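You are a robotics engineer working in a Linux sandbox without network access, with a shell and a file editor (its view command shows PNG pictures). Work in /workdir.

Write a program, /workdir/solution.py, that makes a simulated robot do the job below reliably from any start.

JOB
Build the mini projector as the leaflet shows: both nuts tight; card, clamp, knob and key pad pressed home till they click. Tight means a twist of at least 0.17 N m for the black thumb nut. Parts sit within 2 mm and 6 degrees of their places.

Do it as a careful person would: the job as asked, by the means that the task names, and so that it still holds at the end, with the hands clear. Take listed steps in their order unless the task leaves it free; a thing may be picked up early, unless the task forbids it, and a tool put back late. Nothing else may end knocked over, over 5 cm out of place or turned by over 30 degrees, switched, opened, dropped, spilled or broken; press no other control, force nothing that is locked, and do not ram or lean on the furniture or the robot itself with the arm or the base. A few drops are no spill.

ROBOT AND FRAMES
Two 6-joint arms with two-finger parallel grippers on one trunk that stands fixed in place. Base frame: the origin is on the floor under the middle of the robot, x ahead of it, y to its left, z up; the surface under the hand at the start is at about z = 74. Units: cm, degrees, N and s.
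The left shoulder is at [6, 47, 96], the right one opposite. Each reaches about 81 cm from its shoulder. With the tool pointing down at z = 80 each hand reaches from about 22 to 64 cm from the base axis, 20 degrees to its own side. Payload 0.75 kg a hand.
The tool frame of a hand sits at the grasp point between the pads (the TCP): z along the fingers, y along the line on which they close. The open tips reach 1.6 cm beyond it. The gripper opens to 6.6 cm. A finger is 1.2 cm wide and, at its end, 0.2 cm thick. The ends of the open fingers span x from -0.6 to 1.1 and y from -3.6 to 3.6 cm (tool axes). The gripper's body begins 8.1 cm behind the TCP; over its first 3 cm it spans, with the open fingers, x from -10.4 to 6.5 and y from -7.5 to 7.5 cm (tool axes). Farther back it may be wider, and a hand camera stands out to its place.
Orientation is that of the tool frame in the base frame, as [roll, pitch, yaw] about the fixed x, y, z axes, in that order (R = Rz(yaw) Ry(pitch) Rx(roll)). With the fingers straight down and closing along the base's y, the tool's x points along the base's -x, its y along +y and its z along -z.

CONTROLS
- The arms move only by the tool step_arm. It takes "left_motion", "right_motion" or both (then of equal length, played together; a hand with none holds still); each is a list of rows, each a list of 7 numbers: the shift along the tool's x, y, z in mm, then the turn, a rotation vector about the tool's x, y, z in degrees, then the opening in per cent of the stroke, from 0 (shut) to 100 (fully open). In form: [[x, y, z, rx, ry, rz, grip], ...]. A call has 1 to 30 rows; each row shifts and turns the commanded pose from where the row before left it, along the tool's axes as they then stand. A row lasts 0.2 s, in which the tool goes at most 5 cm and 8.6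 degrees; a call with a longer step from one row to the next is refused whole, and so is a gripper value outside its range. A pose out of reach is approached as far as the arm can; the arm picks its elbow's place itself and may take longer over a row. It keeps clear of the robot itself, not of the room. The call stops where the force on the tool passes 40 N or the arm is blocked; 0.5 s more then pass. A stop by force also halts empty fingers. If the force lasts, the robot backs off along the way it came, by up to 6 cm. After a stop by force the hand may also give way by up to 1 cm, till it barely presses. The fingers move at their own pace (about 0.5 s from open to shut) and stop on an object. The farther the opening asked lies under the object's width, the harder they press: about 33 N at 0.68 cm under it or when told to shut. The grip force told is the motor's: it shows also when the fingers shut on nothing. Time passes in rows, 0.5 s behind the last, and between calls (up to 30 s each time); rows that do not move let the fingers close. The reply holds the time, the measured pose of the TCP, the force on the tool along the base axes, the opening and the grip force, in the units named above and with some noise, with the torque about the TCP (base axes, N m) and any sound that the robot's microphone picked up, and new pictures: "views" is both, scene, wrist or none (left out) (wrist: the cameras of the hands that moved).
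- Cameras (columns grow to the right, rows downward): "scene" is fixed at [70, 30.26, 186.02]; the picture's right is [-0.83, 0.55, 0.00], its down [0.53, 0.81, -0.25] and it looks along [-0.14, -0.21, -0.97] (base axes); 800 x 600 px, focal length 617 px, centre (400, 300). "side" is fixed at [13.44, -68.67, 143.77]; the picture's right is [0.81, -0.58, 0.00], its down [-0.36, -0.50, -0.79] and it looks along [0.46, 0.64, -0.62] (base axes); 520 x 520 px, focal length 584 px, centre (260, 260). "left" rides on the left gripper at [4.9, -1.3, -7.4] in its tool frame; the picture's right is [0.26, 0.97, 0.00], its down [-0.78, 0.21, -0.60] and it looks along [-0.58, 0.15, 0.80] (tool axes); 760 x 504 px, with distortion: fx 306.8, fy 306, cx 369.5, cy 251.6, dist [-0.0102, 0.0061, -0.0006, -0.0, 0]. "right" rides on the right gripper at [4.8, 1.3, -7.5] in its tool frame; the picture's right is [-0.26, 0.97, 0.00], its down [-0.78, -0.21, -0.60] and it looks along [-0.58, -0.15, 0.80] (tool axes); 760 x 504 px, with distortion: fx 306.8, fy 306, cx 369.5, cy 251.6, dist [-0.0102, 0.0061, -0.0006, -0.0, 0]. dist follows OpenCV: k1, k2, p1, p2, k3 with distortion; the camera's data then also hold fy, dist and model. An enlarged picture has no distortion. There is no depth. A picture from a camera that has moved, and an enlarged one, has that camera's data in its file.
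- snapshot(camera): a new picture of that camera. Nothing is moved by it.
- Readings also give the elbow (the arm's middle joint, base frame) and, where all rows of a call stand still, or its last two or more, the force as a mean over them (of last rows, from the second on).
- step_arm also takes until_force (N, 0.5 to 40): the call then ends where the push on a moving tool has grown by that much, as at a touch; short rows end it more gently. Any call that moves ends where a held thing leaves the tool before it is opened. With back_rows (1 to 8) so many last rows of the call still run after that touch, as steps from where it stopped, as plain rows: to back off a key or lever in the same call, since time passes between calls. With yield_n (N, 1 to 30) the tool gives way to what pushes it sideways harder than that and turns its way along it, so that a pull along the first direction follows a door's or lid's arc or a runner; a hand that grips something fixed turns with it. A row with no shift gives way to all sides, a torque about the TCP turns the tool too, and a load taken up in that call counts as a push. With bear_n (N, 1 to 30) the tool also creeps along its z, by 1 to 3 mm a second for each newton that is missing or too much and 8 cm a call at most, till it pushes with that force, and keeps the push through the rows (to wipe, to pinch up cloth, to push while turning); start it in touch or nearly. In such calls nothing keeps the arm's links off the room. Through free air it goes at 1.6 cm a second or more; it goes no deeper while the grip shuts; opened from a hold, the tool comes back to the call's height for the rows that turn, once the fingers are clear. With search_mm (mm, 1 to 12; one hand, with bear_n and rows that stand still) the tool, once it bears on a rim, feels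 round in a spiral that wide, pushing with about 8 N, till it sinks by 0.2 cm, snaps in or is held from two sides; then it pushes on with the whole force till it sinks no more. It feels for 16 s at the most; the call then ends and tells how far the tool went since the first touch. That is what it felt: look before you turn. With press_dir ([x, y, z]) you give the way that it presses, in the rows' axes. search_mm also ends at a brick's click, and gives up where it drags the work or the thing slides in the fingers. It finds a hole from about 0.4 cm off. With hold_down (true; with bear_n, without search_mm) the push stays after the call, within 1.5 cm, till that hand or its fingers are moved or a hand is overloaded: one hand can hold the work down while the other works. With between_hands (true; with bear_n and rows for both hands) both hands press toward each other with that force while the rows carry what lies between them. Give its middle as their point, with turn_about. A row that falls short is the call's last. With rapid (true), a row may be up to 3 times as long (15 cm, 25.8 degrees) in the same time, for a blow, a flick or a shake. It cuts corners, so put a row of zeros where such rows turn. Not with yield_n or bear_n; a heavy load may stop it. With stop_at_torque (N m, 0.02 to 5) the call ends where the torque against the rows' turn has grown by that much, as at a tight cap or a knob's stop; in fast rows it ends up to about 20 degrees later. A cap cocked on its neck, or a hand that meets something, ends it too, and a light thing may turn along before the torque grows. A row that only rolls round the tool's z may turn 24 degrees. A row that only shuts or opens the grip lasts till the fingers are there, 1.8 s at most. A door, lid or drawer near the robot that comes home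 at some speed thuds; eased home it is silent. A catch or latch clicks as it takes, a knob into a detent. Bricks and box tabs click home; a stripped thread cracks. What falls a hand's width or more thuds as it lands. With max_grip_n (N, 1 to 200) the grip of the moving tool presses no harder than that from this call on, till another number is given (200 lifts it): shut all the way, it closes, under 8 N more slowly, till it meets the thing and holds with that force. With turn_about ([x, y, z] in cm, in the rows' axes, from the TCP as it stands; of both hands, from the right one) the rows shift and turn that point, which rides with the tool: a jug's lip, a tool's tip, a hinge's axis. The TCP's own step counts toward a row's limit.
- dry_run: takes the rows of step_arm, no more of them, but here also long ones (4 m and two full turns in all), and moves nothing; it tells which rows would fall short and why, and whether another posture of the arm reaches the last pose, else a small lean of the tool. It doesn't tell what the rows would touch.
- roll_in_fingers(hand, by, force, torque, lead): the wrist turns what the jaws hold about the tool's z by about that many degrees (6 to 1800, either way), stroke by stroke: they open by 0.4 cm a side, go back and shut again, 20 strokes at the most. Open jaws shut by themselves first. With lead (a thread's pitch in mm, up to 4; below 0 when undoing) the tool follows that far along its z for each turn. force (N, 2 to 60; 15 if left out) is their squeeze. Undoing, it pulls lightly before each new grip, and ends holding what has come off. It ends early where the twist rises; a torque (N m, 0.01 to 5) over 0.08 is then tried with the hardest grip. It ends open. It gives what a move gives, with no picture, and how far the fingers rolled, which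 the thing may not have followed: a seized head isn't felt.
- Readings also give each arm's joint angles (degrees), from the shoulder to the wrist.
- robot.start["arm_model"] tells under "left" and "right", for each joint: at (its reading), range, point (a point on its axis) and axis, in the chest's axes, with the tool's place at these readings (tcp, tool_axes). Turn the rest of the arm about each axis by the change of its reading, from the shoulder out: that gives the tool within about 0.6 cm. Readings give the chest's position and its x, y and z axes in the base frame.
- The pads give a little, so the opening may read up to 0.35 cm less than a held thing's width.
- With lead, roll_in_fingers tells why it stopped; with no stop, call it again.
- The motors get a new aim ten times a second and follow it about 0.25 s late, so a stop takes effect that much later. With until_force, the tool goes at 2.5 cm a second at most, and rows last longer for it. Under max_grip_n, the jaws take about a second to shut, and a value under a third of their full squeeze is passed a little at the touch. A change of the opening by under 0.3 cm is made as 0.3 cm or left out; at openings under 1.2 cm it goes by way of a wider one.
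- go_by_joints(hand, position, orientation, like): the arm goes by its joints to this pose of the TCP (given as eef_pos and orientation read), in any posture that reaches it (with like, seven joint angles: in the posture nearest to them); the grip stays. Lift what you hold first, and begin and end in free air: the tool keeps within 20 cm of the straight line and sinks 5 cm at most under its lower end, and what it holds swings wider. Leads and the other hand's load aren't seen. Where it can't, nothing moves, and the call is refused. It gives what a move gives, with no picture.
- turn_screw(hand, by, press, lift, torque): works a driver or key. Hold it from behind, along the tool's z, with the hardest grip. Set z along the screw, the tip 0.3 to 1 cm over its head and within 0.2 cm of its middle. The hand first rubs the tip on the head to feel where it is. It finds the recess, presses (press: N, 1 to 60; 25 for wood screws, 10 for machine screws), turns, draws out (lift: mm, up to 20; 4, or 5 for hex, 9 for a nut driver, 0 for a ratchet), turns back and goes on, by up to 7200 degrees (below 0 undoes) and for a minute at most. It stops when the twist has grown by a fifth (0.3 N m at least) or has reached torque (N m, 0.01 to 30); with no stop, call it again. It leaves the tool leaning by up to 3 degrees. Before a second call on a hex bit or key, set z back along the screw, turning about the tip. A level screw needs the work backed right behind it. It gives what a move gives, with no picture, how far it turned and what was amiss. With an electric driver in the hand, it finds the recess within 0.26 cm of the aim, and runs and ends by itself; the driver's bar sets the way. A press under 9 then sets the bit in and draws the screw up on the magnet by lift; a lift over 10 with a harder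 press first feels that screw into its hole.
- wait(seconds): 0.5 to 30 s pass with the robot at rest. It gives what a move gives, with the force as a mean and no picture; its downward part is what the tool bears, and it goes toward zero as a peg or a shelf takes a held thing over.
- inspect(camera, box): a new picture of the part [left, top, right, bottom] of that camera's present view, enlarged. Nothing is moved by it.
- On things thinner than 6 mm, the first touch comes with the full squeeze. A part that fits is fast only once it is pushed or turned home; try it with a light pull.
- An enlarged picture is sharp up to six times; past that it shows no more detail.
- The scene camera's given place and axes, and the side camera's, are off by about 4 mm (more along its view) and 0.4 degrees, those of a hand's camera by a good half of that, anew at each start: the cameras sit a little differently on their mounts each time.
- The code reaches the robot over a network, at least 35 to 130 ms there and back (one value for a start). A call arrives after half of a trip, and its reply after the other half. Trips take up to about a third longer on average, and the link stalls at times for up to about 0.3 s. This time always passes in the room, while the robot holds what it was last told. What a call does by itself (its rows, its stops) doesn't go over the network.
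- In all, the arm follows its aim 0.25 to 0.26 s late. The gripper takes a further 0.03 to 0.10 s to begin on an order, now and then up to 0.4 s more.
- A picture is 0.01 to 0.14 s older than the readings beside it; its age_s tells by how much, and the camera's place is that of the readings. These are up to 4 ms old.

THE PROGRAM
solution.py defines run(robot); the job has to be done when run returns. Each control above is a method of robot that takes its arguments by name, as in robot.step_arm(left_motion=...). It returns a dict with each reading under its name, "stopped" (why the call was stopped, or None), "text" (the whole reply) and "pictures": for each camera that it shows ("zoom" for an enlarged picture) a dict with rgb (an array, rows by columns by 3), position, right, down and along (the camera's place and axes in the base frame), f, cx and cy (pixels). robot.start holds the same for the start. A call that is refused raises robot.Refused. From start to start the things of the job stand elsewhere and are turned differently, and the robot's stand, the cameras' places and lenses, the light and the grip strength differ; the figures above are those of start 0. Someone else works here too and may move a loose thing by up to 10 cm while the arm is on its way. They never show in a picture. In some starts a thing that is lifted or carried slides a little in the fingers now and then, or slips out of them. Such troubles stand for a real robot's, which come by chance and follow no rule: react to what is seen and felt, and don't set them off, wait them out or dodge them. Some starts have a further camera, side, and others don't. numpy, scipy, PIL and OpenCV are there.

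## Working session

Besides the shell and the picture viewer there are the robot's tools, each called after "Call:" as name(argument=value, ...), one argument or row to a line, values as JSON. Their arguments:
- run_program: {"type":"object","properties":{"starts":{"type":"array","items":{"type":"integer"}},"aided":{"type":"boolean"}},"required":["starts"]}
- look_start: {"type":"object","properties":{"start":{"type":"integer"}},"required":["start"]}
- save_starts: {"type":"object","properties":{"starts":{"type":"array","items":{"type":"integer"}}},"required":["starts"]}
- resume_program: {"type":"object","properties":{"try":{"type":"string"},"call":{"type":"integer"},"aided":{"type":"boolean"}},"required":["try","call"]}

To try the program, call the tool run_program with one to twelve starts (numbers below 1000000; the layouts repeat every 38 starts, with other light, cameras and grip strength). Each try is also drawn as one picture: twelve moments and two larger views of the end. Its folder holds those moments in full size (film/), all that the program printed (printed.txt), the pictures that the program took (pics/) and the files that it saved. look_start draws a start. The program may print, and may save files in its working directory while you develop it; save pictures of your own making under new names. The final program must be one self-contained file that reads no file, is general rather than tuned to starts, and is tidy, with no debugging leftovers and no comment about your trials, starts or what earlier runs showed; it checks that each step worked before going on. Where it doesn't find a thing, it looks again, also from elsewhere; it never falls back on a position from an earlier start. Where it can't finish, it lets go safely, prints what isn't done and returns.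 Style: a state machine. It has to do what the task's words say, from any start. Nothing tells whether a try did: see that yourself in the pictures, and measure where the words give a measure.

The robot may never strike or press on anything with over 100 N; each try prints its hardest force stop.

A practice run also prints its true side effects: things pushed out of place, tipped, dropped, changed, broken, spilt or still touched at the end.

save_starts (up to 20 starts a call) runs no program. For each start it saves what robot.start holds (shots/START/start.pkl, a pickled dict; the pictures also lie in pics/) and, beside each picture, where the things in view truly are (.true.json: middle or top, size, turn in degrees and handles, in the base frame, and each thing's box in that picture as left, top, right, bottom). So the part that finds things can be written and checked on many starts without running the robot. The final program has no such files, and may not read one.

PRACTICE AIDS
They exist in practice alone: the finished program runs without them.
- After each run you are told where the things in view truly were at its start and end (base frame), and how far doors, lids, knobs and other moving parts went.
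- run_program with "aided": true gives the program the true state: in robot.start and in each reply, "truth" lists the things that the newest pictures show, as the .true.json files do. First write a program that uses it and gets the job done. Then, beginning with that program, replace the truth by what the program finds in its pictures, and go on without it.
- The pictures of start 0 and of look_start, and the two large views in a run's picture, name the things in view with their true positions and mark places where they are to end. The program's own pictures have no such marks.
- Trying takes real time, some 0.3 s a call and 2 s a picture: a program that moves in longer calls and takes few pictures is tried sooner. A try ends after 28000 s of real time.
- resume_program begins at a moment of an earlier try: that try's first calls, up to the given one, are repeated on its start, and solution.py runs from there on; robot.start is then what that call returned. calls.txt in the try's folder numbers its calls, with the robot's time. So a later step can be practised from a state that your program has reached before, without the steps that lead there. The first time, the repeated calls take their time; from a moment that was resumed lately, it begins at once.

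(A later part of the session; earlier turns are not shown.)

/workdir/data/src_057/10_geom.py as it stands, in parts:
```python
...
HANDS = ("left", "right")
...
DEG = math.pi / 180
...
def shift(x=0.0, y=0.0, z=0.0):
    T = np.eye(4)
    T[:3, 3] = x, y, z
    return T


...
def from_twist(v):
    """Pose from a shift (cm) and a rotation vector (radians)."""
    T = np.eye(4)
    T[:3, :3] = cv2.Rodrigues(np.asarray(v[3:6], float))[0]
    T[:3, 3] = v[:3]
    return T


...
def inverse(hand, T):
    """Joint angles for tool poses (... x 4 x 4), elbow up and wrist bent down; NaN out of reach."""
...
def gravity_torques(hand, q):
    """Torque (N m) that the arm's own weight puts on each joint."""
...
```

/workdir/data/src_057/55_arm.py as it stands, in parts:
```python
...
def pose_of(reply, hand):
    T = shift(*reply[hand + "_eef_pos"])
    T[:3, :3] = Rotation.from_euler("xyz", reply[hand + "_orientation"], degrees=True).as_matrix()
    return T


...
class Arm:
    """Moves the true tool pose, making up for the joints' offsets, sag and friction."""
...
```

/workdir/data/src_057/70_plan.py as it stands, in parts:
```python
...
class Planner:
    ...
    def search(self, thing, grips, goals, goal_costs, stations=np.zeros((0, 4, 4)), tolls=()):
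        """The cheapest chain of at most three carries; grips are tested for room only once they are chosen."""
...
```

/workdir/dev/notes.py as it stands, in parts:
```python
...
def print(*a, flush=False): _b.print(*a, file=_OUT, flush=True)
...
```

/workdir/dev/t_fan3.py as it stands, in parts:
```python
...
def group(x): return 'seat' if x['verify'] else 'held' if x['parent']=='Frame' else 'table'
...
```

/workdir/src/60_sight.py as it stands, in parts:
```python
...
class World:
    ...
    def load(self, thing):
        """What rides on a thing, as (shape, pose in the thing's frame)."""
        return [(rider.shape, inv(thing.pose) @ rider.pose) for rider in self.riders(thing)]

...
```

View /tmp/s.png

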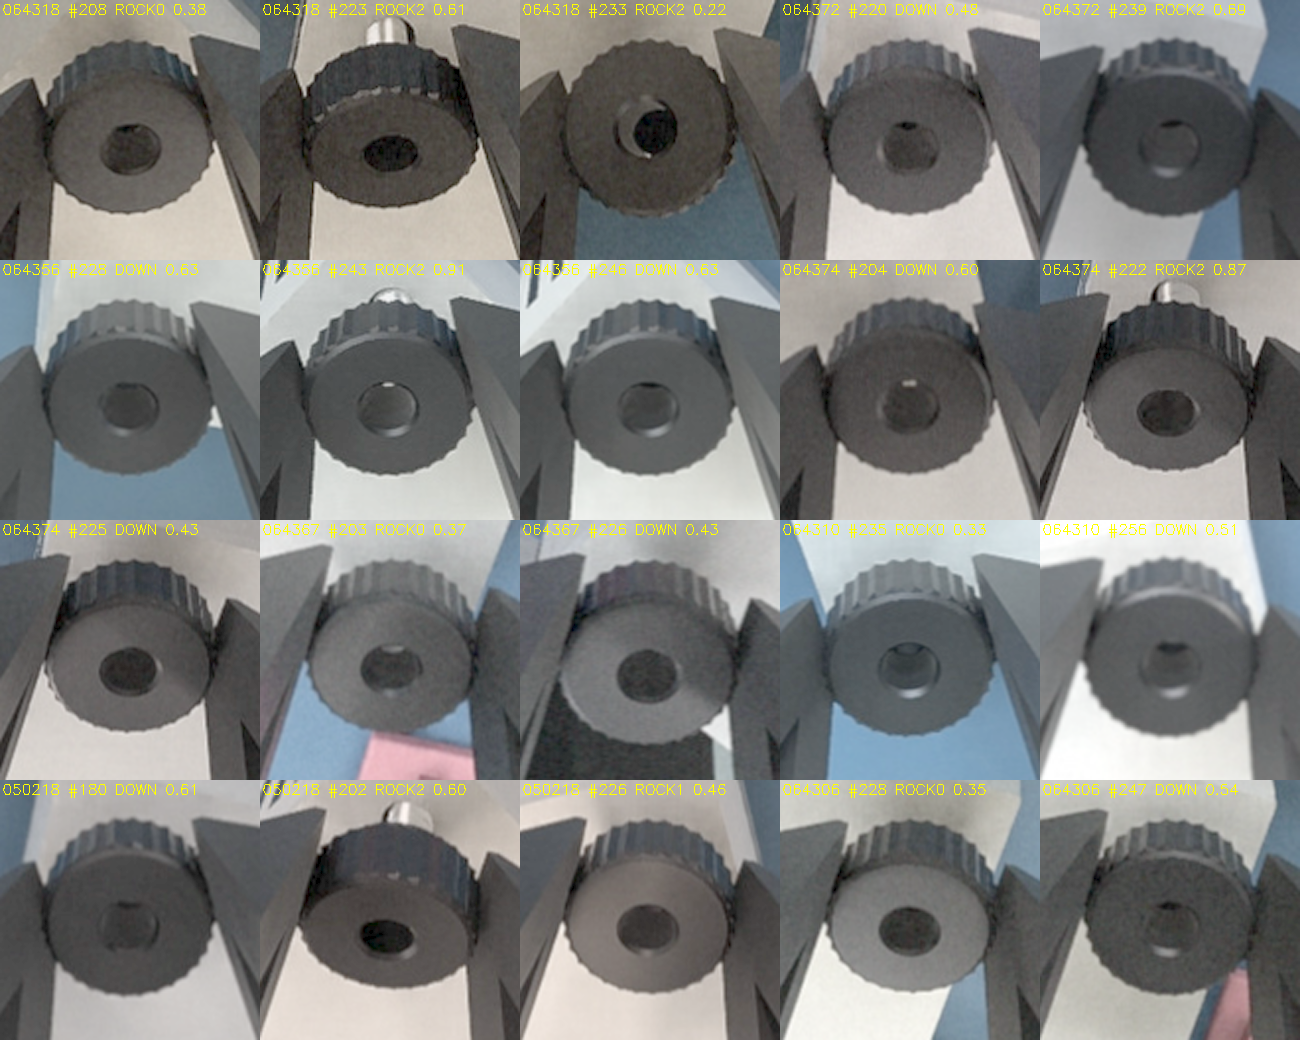

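```bash
cd /workdir && python - <<'E'
import glob,re,numpy as np
rows=[]
for f in sorted(glob.glob('runs/0[4-6]*_start*/log.txt')):
    L=open(f).read().split('\n'); cur=None
    for i,l in enumerate(L):
        m=re.match(r'   plan (\w+)',l)
        if m: cur=m.group(1); plan=l
        m=re.match(r'   DOWN h ([\d.-]+) of [\d.]+ xy\[(.*?)\] F\[(.*?)\]',l)
        if m and cur=='nut':
            sv=[[float(x) for x in s.split()] for s in re.findall(r'\[(.*?)\]',L[i-1])]
            R=[]; j=i+1
            while L[j].startswith('   ROCK'): R.append(L[j].split()[0][-1]+':'+L[j].split()[4]+' '+re.search(r'xy\[(.*?)\]',L[j]).group(1)); j+=1
            rows.append((f.split('/')[1],plan.split()[2][0],re.search(r'\((.*?)\)',plan).group(1),float(m.group(1)),[float(x) for x in m.group(2).split()],sv,R))
bad=[r for r in rows if len(r[6])>1]
print(len(rows),len(bad))
for r in bad: print(r[0],r[1],r[2],r[3],r[4],r[5],r[6])
good=[r for r in rows if len(r[6])<=1]
print('good miss',np.percentile([np.hypot(*r[4]) for r in good],[25,50,75,90,100]))
print('good last pre-contact',np.percentile([np.hypot(*r[5][-2][:2]) for r in good if len(r[5])>1],[25,50,75,90,100]))
print('good last pre-contact z',np.percentile([r[5][-2][2] for r in good if len(r[5])>1],[0,10,25,50,75,90,100]))
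import collections
print(collections.Counter((r[1],int(r[2].split(',')[0])<35) for r in rows),collections.Counter((r[1],int(r[2].split(',')[0])<35) for r in bad))
E
```

```text
163 15
040_start87 l 27,17 0.99 [0.6, 2.0] [[2.6, 1.9, 1.1], [1.6, 1.6, 0.6], [0.7, 1.8, -4.9]] ['0:0.97 0.3 2.1', '1:0.49 -0.7 -0.6']
042_start93 r 26,0 0.84 [-0.1, -0.4] [[0.8, 0.6, 4.6], [0.5, 0.5, 2.3], [-0.1, -0.2, -3.4]] ['0:0.74 0.3 0.1', '1:0.40 1.1 -0.1']
042_start95 l 33,16 0.91 [2.1, -0.1] [[2.1, 2.4, -0.3], [1.8, 1.6, -0.2], [2.1, -0.1, -4.1]] ['0:0.91 1.3 0.2', '1:0.74 0.0 -0.1', '1:0.35 -0.7 -0.4']
044_start102 l 40,18 0.97 [3.5, -2.9] [[4.9, -3.8, 4.2], [4.1, -3.8, 2.9], [3.5, -2.7, -4.7]] ['0:0.95 1.1 -1.6', '1:0.45 -1.3 -0.4']
044_start106 r 27,5 0.94 [-0.3, -1.6] [[2.5, -0.2, 5.9], [1.8, 0.3, 2.8], [-0.2, -1.5, -4.4]] ['0:0.70 0.9 -0.2', '0:0.64 0.5 -0.2']
044_start107 r 27,-1 0.93 [2.2, 1.1] [[3.5, -1.0, 0.9], [2.8, 0.6, 1.7], [2.2, 1.1, -4.3]] ['0:0.93 1.6 0.2', '1:0.92 1.0 0.1', '2:0.34 -0.8 0.8']
050_start216 l 40,18 0.97 [2.8, -1.2] [[3.0, -1.7, 2.3], [2.8, -1.4, 1.9], [2.8, -1.0, -4.7]] ['0:0.94 1.1 -0.8', '1:0.44 -1.0 0.2']
050_start218 l 38,13 0.99 [3.7, 0.2] [[6.6, -0.3, 3.8], [4.8, 0.8, 2.4], [3.7, 0.3, -4.9]] ['0:0.94 2.6 1.2', '1:0.88 1.6 2.1', '2:0.67 2.2 4.0', '2:0.60 1.3 2.7']
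050_start218 l 39,13 1.0 [1.2, 1.2] [[2.0, 2.9, -0.3], [2.2, 1.1, -0.3], [1.2, 1.1, -5.1]] ['0:0.98 0.9 1.0', '1:0.46 -0.3 -1.2']
050_start223 l 42,17 0.93 [2.8, -1.8] [[3.9, -3.3, 5.2], [3.5, -2.9, 3.8], [2.6, -1.7, -4.4]] ['0:0.95 0.7 -1.1', '1:0.45 -1.0 0.5']
064_start318 r 29,5 0.95 [-3.3, 0.9] [[-0.4, 2.3, 8.0], [-1.7, 2.1, 4.1], [-3.3, 0.9, -4.6]] ['0:0.91 -1.8 1.6', '1:0.85 -0.9 2.3', '2:0.61 -0.9 2.4']
064_start318 r 29,5 0.86 [-3.1, 0.6] [[0.1, 2.1, 8.7], [-1.4, 1.9, 4.9], [-3.1, 0.7, -3.7]] ['0:0.86 -1.9 0.7', '1:0.84 -1.3 0.8', '2:0.22 -1.2 2.7']
064_start356 r 29,5 0.92 [-3.3, 2.1] [[-0.7, 2.1, 8.4], [-2.0, 2.3, 4.4], [-3.2, 1.9, -4.2]] ['0:0.92 -2.8 1.8', '1:0.92 -2.1 2.0', '2:0.91 -1.6 1.9']
064_start372 l 29,8 0.75 [0.4, 1.6] [[-0.4, 0.2, 0.1], [-0.6, 0.8, -0.4], [0.5, 1.5, -2.5]] ['0:0.74 0.8 1.1', '1:0.74 1.2 1.0', '2:0.69 2.2 0.2']
064_start374 l 42,16 1.0 [1.5, 1.4] [[2.4, 2.2, -0.5], [1.4, 1.5, 0.3], [1.4, 1.2, -4.9]] ['0:0.98 1.2 1.3', '1:0.97 1.0 1.3', '2:0.87 2.4 1.3']
good miss [0.4472136  0.72111026 1.14774907 1.5132746  3.19530906]
good last pre-contact [0.58309519 1.00249378 1.60545435 2.4078969  4.11096096]
good last pre-contact z [-3.7  -0.93 -0.5   0.05  0.8   2.03  4.9 ]
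Counter({('l', False): 54, ('r', True): 39, ('l', True): 36, ('r', False): 34}) Counter({('r', True): 6, ('l', False): 6, ('l', True): 3})
```

```bash
cd /workdir && cat src/46_hunt.py; grep -h "heard" runs/0[4-6]*/log.txt | sed 's/.*heard/heard/' | cut -c1-60 | sort | uniq -c | sort -rn | head
```

```text
# ---------------------------------------------------------------- finding a part that may lie anyhow and on anything

HEADINGS = 16
TABLE_TOP = (Shape([box(150, 150, (-5, 0), CLOTH, True)], 100), shift(z=TABLE))


def edge_levels(tones):
    """How clearly each pixel shows an edge across each heading."""
    du, dv = (cv2.Sobel(tones, cv2.CV_32F, 1 - k, k, scale=1 / 8) for k in (0, 1))
    energy = (du ** 2 + dv ** 2).sum(2) + 1e-9
    angles = np.arange(HEADINGS) * 2 * math.pi / HEADINGS
    return np.array([energy / (energy + 0.05 ** 2) * (((math.cos(a) * du + math.sin(a) * dv) ** 2).sum(2) / energy) ** 4 for a in angles])


def novel_edges(view, others, paints):
    """For each paint and heading, where a patch of that paint ends in an edge that the known things do not account for."""
    grid, block = pixel_grid((0, 0), view.size), np.ones((3, 3), np.uint8)
    drawing = tone(cast(view, others, grid.reshape(-1, 2))[3]).reshape(grid.shape[:2] + (3,))
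    tones, maps = view.departure + tone(CLOTH), []
    for k, (seen, known) in enumerate(zip(edge_levels(tones), edge_levels(cv2.GaussianBlur(drawing, (0, 0), 0.6)))):
        inward = -1.3 * np.array([math.cos(2 * math.pi * k / HEADINGS), math.sin(2 * math.pi * k / HEADINGS)])
        inside = cv2.remap(tones, (grid + inward).astype(np.float32), None, cv2.INTER_LINEAR, borderMode=cv2.BORDER_REPLICATE)
        novel = seen * (1 - 0.75 * cv2.dilate(known, block))
        for paint in paints:
            alike = np.exp(-(((inside - tone(0.8 * paint)) / (1.2, 0.35, 0.35)) ** 2).sum(2))
            maps.append(cv2.GaussianBlur(cv2.dilate((novel * (0.3 + 0.7 * alike)).astype(np.float32), block), (0, 0), 0.7))
    return np.array(maps).reshape(HEADINGS, len(paints), *grid.shape[:2])


def aspects(kind, count=110):
    """Turns that show a kind from all sides along +z, leaving out those that look like another."""
    k, found = np.arange(count) + 0.5, []
    for tilt, spin in zip(np.arccos(1 - 2 * k / count) / DEG, 137.508 * k):
        side = turn(1, tilt) @ turn(2, spin)
        if not any((side @ twin)[2, :3] @ other[2, :3] > 0.975 for twin in [*kind.twins, *kind.guises] for other in found):
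            found.append(side)
    return found


def sightings(view, kind, others, centre, reach, count):
    """The poses, within reach (cm) of a place, whose outlines best match the view's unexplained edges."""
    shape, eye = kind.shape, view.pose[:3, 3]
    view = view.shrunk(min(1.0, np.clip(20 / shape.radius, 5.5, 12) / view.scale_at(centre)))
    paints, paint_of = np.unique(shape.colours, axis=0, return_inverse=True)
    pad, middle = int(1.6 * shape.radius * view.scale_at(centre)), view.project(centre)
    maps = np.pad(novel_edges(view, others, paints), ((0, 0), (0, 0), (pad, pad), (pad, pad)), constant_values=0.15)
    places = pixel_grid((0, 0), view.size)[::2, ::2].reshape(-1, 2).astype(int)
    places = places[np.linalg.norm(places - middle, axis=1) < reach * view.scale_at(centre)]
    cells, found = (places[:, 1] + pad) * maps.shape[3] + places[:, 0] + pad, []

    def facing(point):
        return shift(*point) @ tipping(UP, unit(point - eye))

    ahead = facing(centre)
    for side in aspects(kind) if len(places) else ():
        side = side @ shift(*-shape.centre)
        edges = Outline(view, shape, ahead @ side, [], 2000)
        pick = thin(len(edges.uv), 70)
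        flip = np.where(cast(view, [(shape, ahead @ side)], edges.uv[pick] - 1.3 * edges.normal[pick])[0] == 0, 1, -1)[:, None]
        normal = edges.normal[pick] * flip
        paint = paint_of.ravel()[cast(view, [(shape, ahead @ side)], edges.uv[pick] - 1.3 * normal)[1]]
        for angle in range(0, 360, 15) if len(pick) > 10 else ():
            u, v = np.clip(view.project(apply(ahead @ turn(2, angle) @ side, shape.samples[edges.index[pick]])) - middle, -pad, pad - 1).round().astype(int).T
            way = np.round((np.arctan2(normal[:, 1], normal[:, 0]) / DEG + angle) / 360 * HEADINGS).astype(int) % HEADINGS
            offsets = ((way * len(paints) + paint) * maps.shape[2] + v) * maps.shape[3] + u
            scores = edges.weight[pick] @ maps.ravel().take(offsets[:, None] + cells) / edges.weight[pick].sum()
            found.append(((scores.max() - 0.15) * len(edges.uv) ** 0.4, places[scores.argmax()], turn(2, angle) @ side))
    poses = []
    for _, uv, side in sorted(found, key=lambda entry: -entry[0])[:8 * count]:
        pose = facing(view.on_plane(uv, centre[2])) @ side
        if len(poses) < count and not any(kind.alike(pose @ guise, other, 0.25 * shape.radius) for other in poses for guise in kind.guises):
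            poses.append(pose)
    return poses


def landed(shape, pose, eye, others):
    """The pose moved along the eye's ray to where the shape first is clear of the table and of the other things."""
    ray = unit(eye - apply(pose, shape.centre))
    pose = raised(pose, (TABLE - apply(pose, shape.vertices)[:, 2].min()) / ray[2], ray)
    for _ in range(25):
        if clearance(shape, pose, others, 0) > -0.2:
            break
        pose = raised(pose, 0.35, ray)
    return pose


def novelty(view, shape, pose, others):
    """The share of a shape's edges in the picture that the other things would not show without it."""
    edges = Outline(view, shape, pose, others, 300)
    if len(edges.uv) < 8:
        return 0.0
    shown = edges.weight * edge_matches(edges, 2.0)[1].max(1)
    across = (1.0 + 0.07 * edges.scale[:, None]) * edges.normal
    owner, face, _, _ = cast(view, others, np.vstack([edges.uv - across, edges.uv + across]))
    return shown @ np.equal(*(10000 * owner + face).reshape(2, -1)) / (shown.sum() + 1e-6)


def see_through(view, shape, pose, host, others):
    """How clearly the picture shows those edges of a (shape, pose) host that a shape at this pose would hide."""
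    centre = apply(inv(host[1]) @ pose, shape.centre)
    edges = Outline(view, *host, others, 500, only=lambda points: np.linalg.norm(points - centre, axis=1) < shape.radius + 3)
    if len(edges.uv) < 8:
        return 0.0
    across = (1.5 + 0.1 * edges.scale[:, None]) * edges.normal
    owner = cast(view, [(shape, pose)] + others, np.vstack([edges.uv - across, edges.uv + across]))[0]
    hidden = edges.weight * (owner == 0).reshape(2, -1).all(0)
    return hidden @ edge_matches(edges, 2.5)[1].max(1) / (hidden.sum() + 3)


def rating(view, shape, found, others):
    """How far a fit can be believed: by its own edges and colours, by nothing odd showing just round it,
    and by its neither floating nor sinking into anything."""
    room = clearance(shape, found.pose, others + [TABLE_TOP], 2.0)
    width = int(0.12 * view.scale_at(apply(found.pose, shape.centre))) + 1
    rows, columns = np.nonzero(silhouette(view, [(shape, found.pose)], 4 * width) & ~silhouette(view, [(shape, found.pose)], width))
    rows, columns = np.array([rows, columns])[:, thin(len(rows), 500)]
    bare = cast(view, others, np.c_[columns, rows].astype(float))[0] < 0
    spill = (bare & (np.linalg.norm(view.departure[rows, columns, 1:], axis=1) > 0.19)).sum() / max(1, bare.sum(), 0.4 * len(bare))
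    colours, own = likeness(view, shape, found.pose, others), min(1.0, 0.15 + 2 * novelty(view, shape, found.pose, others))
    apart = np.interp(spill, (0, 0.15, 0.3, 0.6), (1, 0.7, 0.7, 0.2))
    return found.merit * own * apart * (0.6 + 0.4 * colours) / math.hypot(1, max(0.0, abs(room) - 0.25) / 0.5)


def suspects(view, kind, others, centre, reach, count=20):
    """The ways in which a part may lie within reach (cm) of a place, as (rating, fit), the best first.
    With nothing near enough to prop it up, it lies flat on the table."""
    shape, eye, found = kind.shape, view.pose[:3, 3], []
    for pose in sightings(view, kind, others, centre, reach, count):
        pose = landed(shape, pose, eye, others)
        propped = clearance(shape, pose, others, 0.5) < 0.5
        if not propped:
            pose = landed(shape, kind.levelled(pose), eye, [])
        ray = np.r_[unit(apply(pose, shape.centre) - eye), 0, 0, 0]
        depth = (0.3 if propped else 0.03) * np.outer(ray, ray)
        tried = fit(view, shape, pose, spread(0.2, 0.2, 8 if propped else 1, 8) + depth, others, count=1)
        if tried.merit > 0.1:
            tried.cov = tried.cov + depth
            found.append((rating(view, shape, tried, others), tried))
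    return distinct(kind, found)


def distinct(kind, rated):
    """The (rating, fit) pairs that do not look like a better one, the best first."""
    kept = []
    for value, found in sorted(rated, key=lambda pair: -pair[0]):
        if value > 0 and not any(kind.alike(found.pose @ guise, other.pose, 0.4) for _, other in kept for guise in kind.guises):
            kept.append((value, found))
    return kept


def cross_check(looks, shape, found):
    """A fit improved in each of several looks (view, other things) in turn, and its rating in them all."""
    ratings = []
    for view, others in looks * 2:
        tried = fit(view, shape, found.pose, 1.5 * found.cov + spread(0.1, 0.1, 1, 2), others, count=2)
        found = found if tried.cov is None else tried
        ratings.append(rating(view, shape, found, others) if found is tried else 0.0)
    return np.mean(ratings[len(looks):]), found


def in_sight(view, others, shape, pose):
    """Whether a fair part of a shape shows past the other things."""
    return len(Outline(view, shape, pose, others, 3000).uv) > 0.35 * len(Outline(view, shape, pose, [], 3000).uv)
    314 heard: snap
      2 heard: snap | stopped in row 2 (right hand): the force on th
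      1 heard: thud | stopped in row 9 (right hand): the held thing 
      1 heard: thud | stopped in row 15 (left hand): the held thing 
      1 heard: thud | stopped in row 12 (right hand): the held thing
      1 heard: thud
      1 heard: pop | stopped in row 17 (right hand): the torque grew
      1 heard: pop | stopped in row 16 (left hand): the torque grew 
```

```bash
cd /workdir && cat dev/ld.py; sed -n 95,177p src/10_geom.py; cat src/50_belief.py | sed -n 55,83p
```

```text
# load a saved job state: job=state('031_start18', call=None)
import sys,glob,re,types,os,numpy as np
src=''.join(open(f).read() for f in sorted(glob.glob('/workdir/src/[1-9]*.py')))+open('/workdir/dev/notes.py').read().replace("_OUT = open('log.txt', 'w')","_OUT = __import__('sys').stdout")
import __main__
exec(compile(src,'solution','exec'),__main__.__dict__)
G=__main__.__dict__
def state(run,call=None):
    fs=sorted(glob.glob('/workdir/runs/%s/s*.pkl'%run),key=lambda f:int(re.findall(r's(\d+)\.pkl',f)[0]))
    f=[x for x in fs if call is None or int(re.findall(r's(\d+)\.pkl',x)[0])<=call][-1]
    proxy=G['_Proxy'](types.SimpleNamespace(start={},Refused=KeyError))
    job,proxy.start,c=G['_load'](f,proxy); G['_J'][0]=job; print('state',c)
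    for t in job.world.things: t.__dict__.setdefault('doubtful',False); t.__dict__.setdefault('lost',False); t.__dict__.setdefault('least',1.0)
    for t in job.world.things: t.__dict__.setdefault('phantoms',[]); t.__dict__.setdefault('hunts',0)
    for v in proxy.start['pictures'].values(): v['rgb']=np.zeros(v['shape'],np.uint8)
    return job

def drawn_in(hand, T, distance):
    """A pose moved level toward the hand's shoulder."""
    return shift(*distance * unit((SHOULDER[hand] - T[:3, 3])[:2])) @ T


def tool_down(x, y, z, yaw=0.0, lean=0.0):
    """Tool pose with the fingers down; at yaw 0 the camera side faces the robot."""
    return shift(x, y, z) @ turn(2, yaw) @ turn(1, 180 - lean)


# ---------------------------------------------------------------- arm kinematics

MIRROR = {"left": -1.0, "right": 1.0}
SHOULDER = {"left": np.array([6.0, 47.0, 96.0]), "right": np.array([6.0, -47.0, 96.0])}
ELBOW_AHEAD, ELBOW_UP, FOREARM, HAND_LENGTH = 5.955, 30.0, 30.0, 19.97
UPPER_ARM = math.hypot(ELBOW_AHEAD, ELBOW_UP)
JOINT_LOW = np.array([-120.0, -98.0, 25.0, -100.0, 14.0, -168.0])
JOINT_HIGH = np.array([120.0, 69.3, 172.0, 100.0, 120.0, 168.0])
LINK_MASSES = ((1, 1.3, (2, 0, 15)), (2, 1.1, (15, 0, 0)), (4, 0.4, (2, 0, 0)), (5, 0.7, (8, 0, 1.5)))


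def link_frames(hand, q):
    """Frames at the six joints (degrees) and, last, the tool frame."""
    s = MIRROR[hand]
    waist = shift(*SHOULDER[hand]) @ turn(2, s * q[0])
    upper = waist @ turn(1, q[1])
    elbow = upper @ shift(ELBOW_AHEAD, 0, ELBOW_UP) @ turn(1, q[2] - 90)
    fore = elbow @ shift(FOREARM) @ turn(0, s * q[3])
    wrist = fore @ turn(1, q[4])
    palm = wrist @ turn(0, s * q[5])
    return [waist, upper, elbow, fore, wrist, palm, palm @ shift(HAND_LENGTH) @ turn(1, 90)]


def forward(hand, q):
    return link_frames(hand, q)[-1]


def jacobian(hand, q):
    """Tool motion (cm and radians, base axes) for a radian of each joint."""
    frames = link_frames(hand, q)
    s = MIRROR[hand]
    axes = np.array([F[:3, k] * sign for F, k, sign in zip(frames, (2, 1, 1, 0, 1, 0), (s, 1, 1, s, 1, s))])
    levers = frames[-1][:3, 3] - np.array([F[:3, 3] for F in frames[:6]])
    return np.vstack([np.cross(axes, levers).T, axes.T])


def inverse(hand, T):
    """Joint angles for tool poses (... x 4 x 4), elbow up and wrist bent down; NaN out of reach."""
    s = MIRROR[hand]
    w = T[..., :3, 3] - HAND_LENGTH * T[..., :3, 2] - SHOULDER[hand]
    level, span = np.hypot(w[..., 0], w[..., 1]), np.linalg.norm(w, axis=-1)
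    span = np.where((span < UPPER_ARM + FOREARM) & (level > 4), span, np.nan)
    bearing, crank = np.arctan2(w[..., 1], w[..., 0]), math.atan2(ELBOW_AHEAD, ELBOW_UP)
    elbow = np.arccos((span ** 2 - UPPER_ARM ** 2 - FOREARM ** 2) / (2 * UPPER_ARM * FOREARM)) + crank
    lift = np.arccos((span ** 2 + UPPER_ARM ** 2 - FOREARM ** 2) / (2 * UPPER_ARM * span))
    shoulder = math.pi / 2 - np.arctan2(w[..., 2], level) - lift - crank
    cb, sb, cp, sp = np.cos(bearing), np.sin(bearing), np.sin(shoulder + elbow), -np.cos(shoulder + elbow)
    along = np.einsum("...i,...ij->...j", np.stack([cb * cp, sb * cp, -sp], -1), T[..., :3, :3])
    x, y, z = T[..., 0, 2], T[..., 1, 2], T[..., 2, 2]
    twist = np.arctan2(cb * y - sb * x, -(cb * x + sb * y) * sp - cp * z)
    pitch, roll = np.arccos(np.clip(along[..., 2], -1, 1)), np.arctan2(along[..., 1], -along[..., 0])
    return np.stack([s * bearing, shoulder, elbow, s * twist, pitch, s * roll], -1) / DEG


def strain(hand, T):
    """How awkward tool poses are for an arm: about 0 when at ease, infinite where it cannot go."""
    q = inverse(hand, T)
    allowed = ((q > JOINT_LOW) & (q < JOINT_HIGH)).all(-1)
    stretch, twist, roll = (np.maximum(v, 0) for v in (66 - q[..., 2], abs(q[..., 3]) - 40, abs(q[..., 5]) - 130))
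    lean = np.arccos(np.clip(-T[..., 2, 2], -1, 1)) / DEG
    return np.where(allowed, (stretch / 24) ** 3 + (twist / 50) ** 2 + (roll / 50) ** 2 + (lean / 35) ** 2
                    + np.maximum(q[..., 1] - 65, 0) / 2, np.inf)


def gravity_torques(hand, q):
    """Torque (N m) that the arm's own weight puts on each joint."""
    frames, axes = link_frames(hand, q), jacobian(hand, q)[3:].T
    torques = np.zeros(6)
    for link, mass, centre in LINK_MASSES:
        levers = apply(frames[link], centre) - np.array([F[:3, 3] for F in frames[:link + 1]])
        torques[:link + 1] += (axes[:link + 1] * np.cross(levers, -0.0981 * mass * UP)).sum(1)
    return torques
        H = self.parent.sway() if self.parent else np.zeros((6, len(self.belief.cov)))
        H[:, self.slot] += adjoint((self.parent.pose if self.parent else np.eye(4)) @ shift(*self.local[:3, 3]))
        return H

    def rides_on(self, other):
        return self.parent is not None and (self.parent is other or self.parent.rides_on(other))


class Joints(Frame):
    """An arm's tool as its joints place it. Its errors are the offsets of the joint readings."""

    BENDING = np.array([0.0, 0.0, 0.05, 0.35, 0.4, 0.0])

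    def __init__(self, belief, hand):
        super().__init__(belief, None, np.eye(4), np.diag(np.square(np.array([0.9, 0.6, 0.7, 1.6, 1.0, 1.4]) * DEG)))
        self.hand, self.offsets, self.read, self.bend = hand, np.zeros(6), np.zeros(6), np.zeros(6)

    def take(self, read):
        self.read, self.bend = read, self.BENDING * gravity_torques(self.hand, read)
        self.correct(np.zeros(6))

    def correct(self, change):
        self.offsets = self.offsets + change / DEG
        self.local = forward(self.hand, self.read + self.offsets + self.bend)

    def sway(self):
        H = np.zeros((6, len(self.belief.cov)))
        H[:, self.slot] = adjoint(shift(*self.local[:3, 3])) @ jacobian(self.hand, self.read + self.offsets)
        return H
```

```bash
cd /workdir/dev && export OMP_NUM_THREADS=1 OPENBLAS_NUM_THREADS=1 && cat > aims.py <<'E'
# rebuild commanded joint angles for a run: python aims.py RUN FROM TO
from ld import *
import pickle
def track(run):
    L=pickle.load(open('/workdir/runs/%s/log.pkl'%run,'rb')); aim={}; out=[]
    for c,name,k,r in L:
        if name=='go_by_joints':
            T=shift(*k['position']); T[:3,:3]=Rotation.from_euler('xyz',k['orientation'],degrees=True).as_matrix(); aim[k['hand']]=T; continue
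        if name!='step_arm': continue
        for h in HANDS:
            if h+'_motion' in k and aim.get(h) is not None:
                qs=[]
                for row in k[h+'_motion']:
                    aim[h]=aim[h]@from_twist(np.r_[np.array(row[:3])/10,np.array(row[3:6])*DEG]); qs.append(inverse(h,aim[h]))
                if r['stopped'] or 'out of reach' in r['text']: aim[h]=None; continue
                out.append((c,h,np.array(qs),inverse(h,pose_of(r,h)),r))
    return out
if __name__=='__main__':
    np.set_printoptions(precision=2,suppress=True,linewidth=200)
    for c,h,qs,q,r in track(sys.argv[1]):
        if int(sys.argv[2])<=c<=int(sys.argv[3]):
            sag=Arm.SAG*gravity_torques(h,q)
            print(c,h[0],len(qs),'read',q,'cmd-read-sag',qs[-1]-q-sag,'z %.2f'%r[h+'_eef_pos'][2])
            if len(sys.argv)>4: print(qs-q-sag)
E
python aims.py 064_start318 621 631; python aims.py 064_start318 624 626 v
```

```text
621 r 9 read [ 44.8    2.83 129.88   1.4   45.11  47.82] cmd-read-sag [-0.17 -0.63 -0.16  0.11 -0.28 -0.11] z 85.37
622 r 14 read [ 65.64  49.59  46.88   1.71  81.06 115.44] cmd-read-sag [ 0.21  1.01 -0.73  0.12  0.28  0.26] z 87.59
624 r 6 read [ 65.88  51.1   49.37   0.07  77.16 115.88] cmd-read-sag [ 0.26  0.68  0.77  0.29 -0.28  0.44] z 84.80
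626 r 2 read [ 66.07  50.91  52.65   0.02  73.84 117.19] cmd-read-sag [ 0.49  0.07  0.27 -0.06  0.11  0.73] z 83.31
627 r 2 read [ 66.09  50.99  52.52   0.05  73.76 117.51] cmd-read-sag [ 0.58  0.26  0.68 -0.02 -0.34  0.61] z 83.30
628 r 3 read [ 66.14  50.95  52.57  -0.04  73.21 117.99] cmd-read-sag [ 0.73  0.91  0.8   0.12 -0.57  0.42] z 83.32
629 r 16 read [ 66.39  50.84  52.89  -0.4   73.2  118.02] cmd-read-sag [ 0.48  1.25  0.74  0.37 -0.17  0.08] z 83.27
630 r 16 read [ 66.38  50.76  53.15  -0.22  73.14 118.16] cmd-read-sag [ 0.5   1.62  0.8   0.19 -0.15 -0.06] z 83.21
631 r 16 read [ 66.35  50.98  53.19  -0.17  72.97 118.13] cmd-read-sag [ 0.52  1.78  1.16  0.14 -0.02 -0.02] z 82.97
624 r 6 read [ 65.88  51.1   49.37   0.07  77.16 115.88] cmd-read-sag [ 0.26  0.68  0.77  0.29 -0.28  0.44] z 84.80
[[ 0.12 -0.75 -3.13 -0.04  4.54  0.14]
 [ 0.12 -0.27 -0.99 -0.05  2.42  0.17]
 [ 0.12  0.03 -0.33 -0.05  1.46  0.18]
 [ 0.12  0.34  0.24 -0.05  0.58  0.2 ]
 [ 0.17  0.51  0.51  0.23  0.15  0.29]
 [ 0.26  0.68  0.77  0.29 -0.28  0.44]]
626 r 2 read [ 66.07  50.91  52.65   0.02  73.84 117.19] cmd-read-sag [ 0.49  0.07  0.27 -0.06  0.11  0.73] z 83.31
[[ 0.42 -0.07  0.1  -0.11  0.42  0.61]
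 [ 0.49  0.07  0.27 -0.06  0.11  0.73]]
```

```bash
cd /workdir/dev && export OMP_NUM_THREADS=1 OPENBLAS_NUM_THREADS=1 && grep -n -B22 "DOWN h 0.97 of 1.00" ../runs/044_start102/log.txt | tail -24 | cut -c1-150; c=$(grep -B22 "DOWN h 0.97 of 1.00" ../runs/044_start102/log.txt | grep INSERT | tail -1 | sed 's/.* c//'); python aims.py 044_start102 $((c-2)) $((c+16))
```

```text
611-SET_DOWN t=868 cpu=98 c542
612-   servo [-0.7 -1.5 -2.2] [-1.6 -2.5 -2.6] [-2.2 -3.3 -3.0]
613-RELEASE t=873 cpu=98 c545
614-CHOOSE t=876 cpu=98 c547
615-   plan nut left w2.2 lean0->(40,18)0
616-APPROACH t=886 cpu=99 c549
617-   see #181 nut 0.43 d=[0.7 0.7 -0.8] [0.1 0.3 0.7] err [-78 -23 -61]
618-   turns nut [0.00]
619-GRASP t=896 cpu=99 c553
620-   servo [-1.5 0.4 -2.1]
621-   see #182 nut 0.42 d=[0.1 -0.5 -0.4] [0.2 0.2 -0.3] err [-78 -23 -60]
622-   servo [-0.9 -0.2 0.9] [-0.6 0.3 -0.3]
623-   grip 2.07 of 2.20 f=32.2
624-LIFT t=902 cpu=99 c558
625-CARRY t=905 cpu=99 c559
626-   see #183 nut 0.39 d=[-0.2 -0.1 -0.5] [3.1 -2.8 0.1] err [32 190 50]
627-   see #184 projector 0.61 d=[1.2 0.0 -1.0] [-0.2 -0.3 -0.0] 
628-INSERT t=911 cpu=99 c561
629-   servo [1.8 0.5 0.7]
630-   see #185 nut 0.34 d=[-0.3 0.1 -0.4] [-1.2 -3.4 0.9] err [32 189 22]
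631-   see #186 projector 0.63 d=[0.1 -0.3 -0.2] [-0.2 -0.1 0.2] 
632-   servo [4.9 -3.8 4.2] [4.1 -3.8 2.9] [3.5 -2.7 -4.7]
633:   DOWN h 0.97 of 1.00 xy[3.5 -2.9] F[-6 5 14] RIM
559 l 9 read [65.82 46.66 57.9   0.99 75.72 36.58] cmd-read-sag [ 0.17 -0.33 -1.18  0.29  0.29 -0.03] z 84.75
560 l 26 read [  40.17   24.     93.48    2.72   63.16 -121.65] cmd-read-sag [-0.32  0.11 -0.29  0.24  0.41 -0.53] z 87.19
562 l 5 read [  38.98   27.36   94.01    5.89   60.22 -125.15] cmd-read-sag [-0.3   1.26  0.16  0.31 -0.19 -0.08] z 84.41
564 l 2 read [  38.3    28.69   93.56    6.79   61.59 -126.52] cmd-read-sag [-0.27  1.48 -1.19  0.28  0.35 -0.19] z 83.63
565 l 2 read [  38.14   29.07   93.49    6.79   61.3  -126.81] cmd-read-sag [-0.23  1.5  -0.94  0.37  0.06 -0.12] z 83.36
566 l 3 read [  38.08   29.38   93.15    6.87   61.4  -126.91] cmd-read-sag [-0.25  2.3  -0.92  0.37 -0.82 -0.19] z 83.27
567 l 16 read [  37.93   29.66   92.7     7.09   61.31 -126.74] cmd-read-sag [-0.1   2.11 -0.25 -0.08 -0.35 -0.03] z 83.25
568 l 16 read [  37.93   30.29   92.67    6.96   60.24 -126.85] cmd-read-sag [-0.09  1.71  0.01 -0.04  0.67  0.07] z 82.75
570 l 1 read [  37.94   30.3    92.66    6.97   60.22 -126.75] cmd-read-sag [-0.17  1.32 -0.23 -0.01  0.01 -0.02] z 82.74
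571 l 2 read [  37.91   30.34   92.57    7.01   60.56 -126.78] cmd-read-sag [-0.14  1.28 -0.13 -0.05 -0.34  0.02] z 82.76
572 l 12 read [ 37.93  30.48  92.88   6.75  59.92 159.04] cmd-read-sag [-0.16  1.14 -0.45  0.29  0.28  0.98] z 82.50
574 l 2 read [ 40.24  29.27  95.19   1.52  56.2  160.19] cmd-read-sag [ 0.16 -0.08  0.17  0.14 -0.34  0.13] z 82.32
575 l 2 read [ 40.27  29.15  95.82   1.52  55.68 160.21] cmd-read-sag [ 0.13  0.01 -0.16  0.57  0.05  0.12] z 82.14
576 l 2 read [ 40.17  29.09  95.89   1.68  55.61 160.21] cmd-read-sag [ 0.23  0.07 -0.23  0.41  0.12  0.11] z 82.16
577 l 14 read [  40.33   29.     96.27    1.83   55.54 -158.8 ] cmd-read-sag [ 0.07  0.16 -0.61  0.22  0.19 -0.87] z 82.07
```

```bash
cd /workdir && python - <<'E'
import glob,re,numpy as np,collections
R=collections.defaultdict(list)
for f in sorted(glob.glob('runs/0[4-6]*_start*/log.txt')):
    L=open(f).read().split('\n'); cur=None; n=0
    for i,l in enumerate(L):
        m=re.match(r'   plan (.+?) (left|right)',l)
        if m: cur=m.group(1)
        if l.startswith('INSERT'): n=0
        if re.match(r'   see #\d+ (chassis|projector)',l): n+=1
        m=re.match(r'   DOWN h ([\d.-]+) of ([\d.]+) xy\[(.*?)\] F\[(.*?)\]',l)
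        if m:
            sv=[[float(x) for x in s.split()] for s in re.findall(r'\[(.*?)\]',L[i-1])]
            j=i+1
            while L[j].startswith(('   ROCK','   servo')): j+=1
            rocks=[x for x in L[i+1:j] if x.startswith('   ROCK')]
            if len(sv)>1: R[cur].append((np.hypot(*sv[-2][:2]),max(abs(s[2]) for s in sv[:-1]),np.hypot(*[float(x) for x in m.group(3).split()]),'RIM' in l,max([int(x[7])+1 for x in rocks],default=0),n)); n=0
for k,v in R.items():
    A=np.array(v,float); print('%-13s n=%3d pre %s zerr90 %.1f contact %s rim %.2f rocklevels %s relined %.2f'%(k,len(A),np.percentile(A[:,0],[50,90]).round(1),np.percentile(A[:,1],90),np.percentile(A[:,2],[50,90]).round(1),A[:,3].mean(),np.bincount(A[:,4].astype(int),minlength=4),(A[:,5]>1).mean()))
A=np.array([x for k,v in R.items() if k!='cover' for x in v],float)
for lo,hi in ((0,.5),(.5,1),(1,1.5),(1.5,2),(2,3),(3,9)):
    s=A[(A[:,0]>=lo)&(A[:,0]<hi)]; print(lo,hi,len(s),'rim %.2f'%s[:,3].mean(),'hard rock %.2f'%(s[:,4]>=2).mean(),'%.2f'%(s[:,4]>=3).mean())
E
```

```text
board         n= 86 pre [0.8 2.2] zerr90 2.1 contact [0.5 1.3] rim 0.20 rocklevels [65 16  4  1] relined 0.00
speaker       n= 83 pre [0.9 2.4] zerr90 2.4 contact [0.6 1.2] rim 0.19 rocklevels [60 23  0  0] relined 0.02
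card          n= 82 pre [0.9 1.8] zerr90 2.1 contact [0.7 1.3] rim 0.60 rocklevels [ 3 74  5  0] relined 0.00
funnel        n= 82 pre [0.9 2.4] zerr90 2.6 contact [0.5 1.1] rim 0.13 rocklevels [57 25  0  0] relined 0.00
lamp          n= 82 pre [1.1 2.4] zerr90 2.3 contact [0.5 0.9] rim 0.13 rocklevels [71 10  1  0] relined 0.00
orange plate  n= 82 pre [0.9 2.3] zerr90 2.3 contact [0.6 1.2] rim 0.32 rocklevels [52 30  0  0] relined 0.00
white plate   n=166 pre [0.9 2.1] zerr90 2.2 contact [0.6 1.2] rim 0.44 rocklevels [88 75  0  3] relined 0.00
blue plate    n= 84 pre [1.1 2.7] zerr90 3.5 contact [0.6 1.2] rim 0.37 rocklevels [46 33  2  3] relined 0.01
fan           n= 88 pre [0.9 2.3] zerr90 2.5 contact [0.7 1.4] rim 0.14 rocklevels [57 21  1  9] relined 0.00
mirror        n= 83 pre [0.9 1.7] zerr90 2.6 contact [0.6 1.1] rim 0.25 rocklevels [56 26  1  0] relined 0.00
lens          n= 94 pre [1.  2.5] zerr90 3.1 contact [0.8 1.7] rim 0.23 rocklevels [55 25 10  4] relined 0.00
clamp         n= 87 pre [0.9 2.8] zerr90 3.2 contact [0.6 2.1] rim 0.44 rocklevels [48 32  1  6] relined 0.00
cover         n= 87 pre [0.8 1.6] zerr90 2.3 contact [0.9 2.2] rim 0.44 rocklevels [45 28  4 10] relined 0.00
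nut           n=163 pre [1.  2.7] zerr90 4.1 contact [0.8 2. ] rim 0.36 rocklevels [74 75  7  7] relined 0.01
keypad        n= 83 pre [1.  2.4] zerr90 4.2 contact [0.7 1.3] rim 0.25 rocklevels [78  4  0  1] relined 0.00
knob          n= 77 pre [0.9 1.5] zerr90 2.8 contact [0.7 1.1] rim 0.17 rocklevels [35 40  2  0] relined 0.00
0 0.5 245 rim 0.28 hard rock 0.02 0.02
0.5 1 505 rim 0.27 hard rock 0.03 0.02
1 1.5 309 rim 0.32 hard rock 0.02 0.01
1.5 2 150 rim 0.34 hard rock 0.04 0.01
2 3 165 rim 0.26 hard rock 0.12 0.04
3 9 46 rim 0.46 hard rock 0.28 0.15
```

```bash
cd /workdir && sed -n 1,309p src/40_vision.py | sed -n '/^class View/,/^def silhouette/p' | head -90; sed -n '/^class Fit/,$p' src/40_vision.py; ls dev/*.py | tr '\n' ' '
```

```text
class View:
    """A distortion-free picture and the frame of its camera (x right, y down, z ahead)."""

    def __init__(self, picture, camera, usual=None):
        self.rgb = np.ascontiguousarray(picture["rgb"][..., :3])
        self.f = float(picture["f"])
        self.centre = np.array([picture["cx"], picture["cy"]], float) - 0.5
        self.size = np.array(self.rgb.shape[1::-1])
        self.camera, self.usual, self.levels = camera, usual, {}

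    @property
    def pose(self):
        return self.camera.pose

    def pixels(self, local):
        return local[..., :2] / np.maximum(local[..., 2:], 0.05) * self.f + self.centre

    def project(self, points):
        return self.pixels(apply(inv(self.pose), points))

    def inside(self, uv, margin=2):
        return ((uv >= margin) & (uv <= self.size - 1 - margin)).all(-1)

    def on_plane(self, uv, z):
        """Where the rays of these pixels meet a level plane."""
        uv = np.asarray(uv, float)
        rays = np.concatenate([(uv - self.centre) / self.f, np.ones(uv.shape[:-1] + (1,))], -1) @ self.pose[:3, :3].T
        return self.pose[:3, 3] + rays * ((z - self.pose[2, 3]) / np.minimum(rays[..., 2:], -1e-3))

    def scale_at(self, point):
        """Pixels to the centimetre at this place."""
        return self.f / max(1.0, apply(inv(self.pose), point)[2])

    def frozen(self):
        """This view with its camera fixed where it now is."""
        view = copy.copy(self)
        view.camera = types.SimpleNamespace(pose=self.pose)
        return view

    def shrunk(self, factor):
        rgb = cv2.resize(self.rgb, None, fx=factor, fy=factor, interpolation=cv2.INTER_AREA)
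        cx, cy = (self.centre + 0.5) * factor
        return View({"rgb": rgb, "f": self.f * factor, "cx": cx, "cy": cy}, self.camera, self.usual)

    def tones(self, blur):
        """The picture's log colours, smoothed by so many pixels."""
        blur = round(blur * 2) / 2
        if blur not in self.levels:
            self.levels[blur] = tone(cv2.GaussianBlur(self.rgb.astype(np.float32), (0, 0), blur))
        return self.levels[blur]

    def bluest(self):
        """The bluest tone of which the view shows much about the table's middle."""
        places = self.on_plane(pixel_grid((0, 0), self.size)[::4, ::4], TABLE)
        far = np.linalg.norm((places[..., :2] - (44, 0)) / (1, 2), axis=-1)
        some = self.tones(1.0)[::4, ::4][far <= np.percentile(far, 20)]
        return np.median(some[some[:, 1] <= np.percentile(some[:, 1], 35)], axis=0)

    def cloth(self):
        """The tone that the blue table cloth has in this picture, near its usual one under the camera's colour cast."""
        usual, some = self.bluest() if self.usual is None else self.usual, self.tones(1.0)[::3, ::3]
        blue = np.linalg.norm((some - usual)[..., 1:], axis=2) < 0.17
        return np.median(some[blue], axis=0) if blue.mean() > 0.03 else usual

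    def departure(self):
        return self.tones(0.5) - self.cloth

    def table(self):
        """The corners, in the base frame, of as much of the table as the view shows."""
        cloth = (np.linalg.norm(self.departure[..., 1:], axis=2) < 0.16).astype(np.uint8)
        cloth = cv2.morphologyEx(cloth, cv2.MORPH_OPEN, np.ones((7, 7), np.uint8))
        _, labels, stats, _ = cv2.connectedComponentsWithStats(cloth)
        wide = 1 + np.flatnonzero(stats[1:, 4] >= 0.15 * stats[1:, 4].max(initial=1))
        rows, columns = np.nonzero(np.isin(labels, wide)[::2, ::2])
        points = self.on_plane(2.0 * np.c_[columns, rows], TABLE)[:, :2] if len(rows) else np.zeros((0, 2))
        points = points[np.abs(points - (50, 0)).max(1) < 80].astype(np.float32)
        return cv2.convexHull(points)[:, 0] if len(points) else points

    def lookup(self, uv, blur):
        flat = uv.reshape(len(uv), -1, 2).astype(np.float32)
        found = cv2.remap(self.tones(blur), flat, None, cv2.INTER_LINEAR, borderMode=cv2.BORDER_REPLICATE)
        return found.reshape(uv.shape[:-1] + (3,))


def camera_pose(picture):
    u, _, v = np.linalg.svd(np.array([picture["right"], picture["down"], picture["along"]], float).T)
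    T = shift(*picture["position"])
class Fit:
    """A fitted pose with its covariance, the prior it began from, and a merit: about the share of edges found."""

    def __init__(self, pose, cov=None, start=None, prior=None, merit=0.0):
        self.pose, self.cov, self.start, self.prior, self.merit = pose, cov, start, prior, merit

    def moved(self, motion):
        """The same fit once the camera that it was made from is believed to stand elsewhere."""
        return Fit(motion @ self.pose, self.cov, motion @ self.start, self.prior, self.merit)


def edge_matches(edges, reach):
    """Candidate places along each edge's normal and how strongly the picture supports them."""
    pitch = max(0.5, reach / 12)
    steps = np.arange(-reach, reach + 0.01, pitch)
    level, raw = edges.response(edges.uv[:, None] + steps[None, :, None] * edges.normal[:, None], max(1.0, pitch))
    before, middle, after = raw[:, :-2], raw[:, 1:-1], raw[:, 2:]
    peak = (middle >= before) & (middle > after)
    fine = 0.5 * (before - after) / np.minimum(before - 2 * middle + after, -1e-6)
    return steps[1:-1] + pitch * np.where(peak, fine, 0), level[:, 1:-1] * peak


def refine(view, shape, pose, start, cov, others, reaches, limit=400, only=None):
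    """Robust least squares on the edges, with the prior (start, cov)."""
    prior = np.linalg.inv(cov)
    for reach in reaches:
        edges = Outline(view, shape, pose, others, limit, only=only)
        if len(edges.uv) < 8:
            return Fit(pose)
        places, support = edge_matches(edges, reach)
        rows = np.einsum("ni,nia->na", edges.normal, edges.motion)
        weight, slack = edges.weight, 0.7 + 0.008 * edges.scale
        drift, delta = offset(shape, start, pose), np.zeros(6)
        for width in np.geomspace(max(reach / 2.5, 1.0), max(reach / 8, 0.5), 7):
            sigma = np.maximum(width, slack)
            error = places - (rows @ delta)[:, None]
            odds = support * np.exp(-0.5 * (error / sigma[:, None]) ** 2)
            total = odds.sum(1)
            w = weight * total / (total + 0.15) / sigma ** 2 * min(1.0, 100 / len(rows))
            info = (rows.T * w) @ rows + prior
            pull = (odds * error).sum(1) / (total + 1e-9)
            delta = delta + np.linalg.solve(info, rows.T @ (w * pull) - prior @ (drift + delta))
        pose = nudged(shape, pose, delta)
    drift = offset(shape, start, pose)
    quality = float((weight * odds.max(1)).sum() / weight.sum())
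    return Fit(pose, np.linalg.inv(info), start, cov, quality * len(rows) / (len(rows) + 10) - 0.002 * drift @ prior @ drift)


def fit(view, shape, start, cov, others=(), riders=(), count=3, only=None):
    """Aligns a shape with the view. Others stay where they are; riders move with the shape."""
    def context(pose):
        return list(others) + [(s, pose @ T) for s, T in riders]

    rough = rough_poses(view, shape, start, cov, context(start), count, only)
    tried = [refine(view, shape, T, start, cov, context(T), (9,), 200, only) for T in rough]
    if not tried:
        return Fit(start)
    best = max(tried, key=lambda f: f.merit)
    return refine(view, shape, best.pose, start, cov, context(best.pose), (6, 3.5), only=only)
dev/aims.py dev/ba.py dev/cal1.py dev/cal2.py dev/cal3.py dev/cal4.py dev/camfix.py dev/collect1.py dev/collect2.py dev/collect3.py dev/collect4.py dev/crops.py dev/ctl.py dev/ctl2.py dev/ctl3.py dev/ctl4.py dev/ctl5.py dev/dbg.py dev/downstats.py dev/drops.py dev/ds.py dev/e1.py dev/e_col.py dev/e_hue.py dev/e_pref.py dev/e_show.py dev/ed.py dev/ends.py dev/entries.py dev/exp1.py dev/exp2.py dev/faces.py dev/faces2.py dev/fake.py dev/gripstats.py dev/hl.py dev/hooks.py dev/lag.py dev/lag2.py dev/ld.py dev/leads.py dev/lg.py dev/lib.py dev/m2.py dev/m3.py dev/m4.py dev/m5.py dev/m_ch2.py dev/m_chassis.py dev/m_finger.py dev/m_finger2.py dev/m_parts.py dev/m_room.py dev/mkpairs.py dev/notes.py dev/nutsheet.py dev/odd.py dev/psheet.py dev/raw.py dev/rep.py dev/rims.py dev/seg.py dev/sh.py dev/sheet.py dev/short.py dev/simple.py dev/st_in.py dev/t1.py dev/t_bare.py dev/t_bare2.py dev/t_beside.py dev/t_cloth.py dev/t_cloth2.py dev/t_cov.py dev/t_diag.py dev/t_fall.py dev/t_fall2.py dev/t_fan.py dev/t_fan2.py dev/t_fan3.py dev/t_fan4.py dev/t_held.py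 dev/t_hull.py dev/t_hunt.py dev/t_neg.py dev/t_nov.py dev/t_plan.py dev/t_rate.py dev/t_right.py dev/t_seat.py dev/t_seat2.py dev/t_seat3.py dev/t_settle.py dev/t_stuck.py dev/t_surv2.py dev/t_surv3.py dev/t_survey.py dev/t_turn.py dev/truth.py dev/v_hunt.py dev/v_neg.py dev/ver.py dev/vw.py 
```

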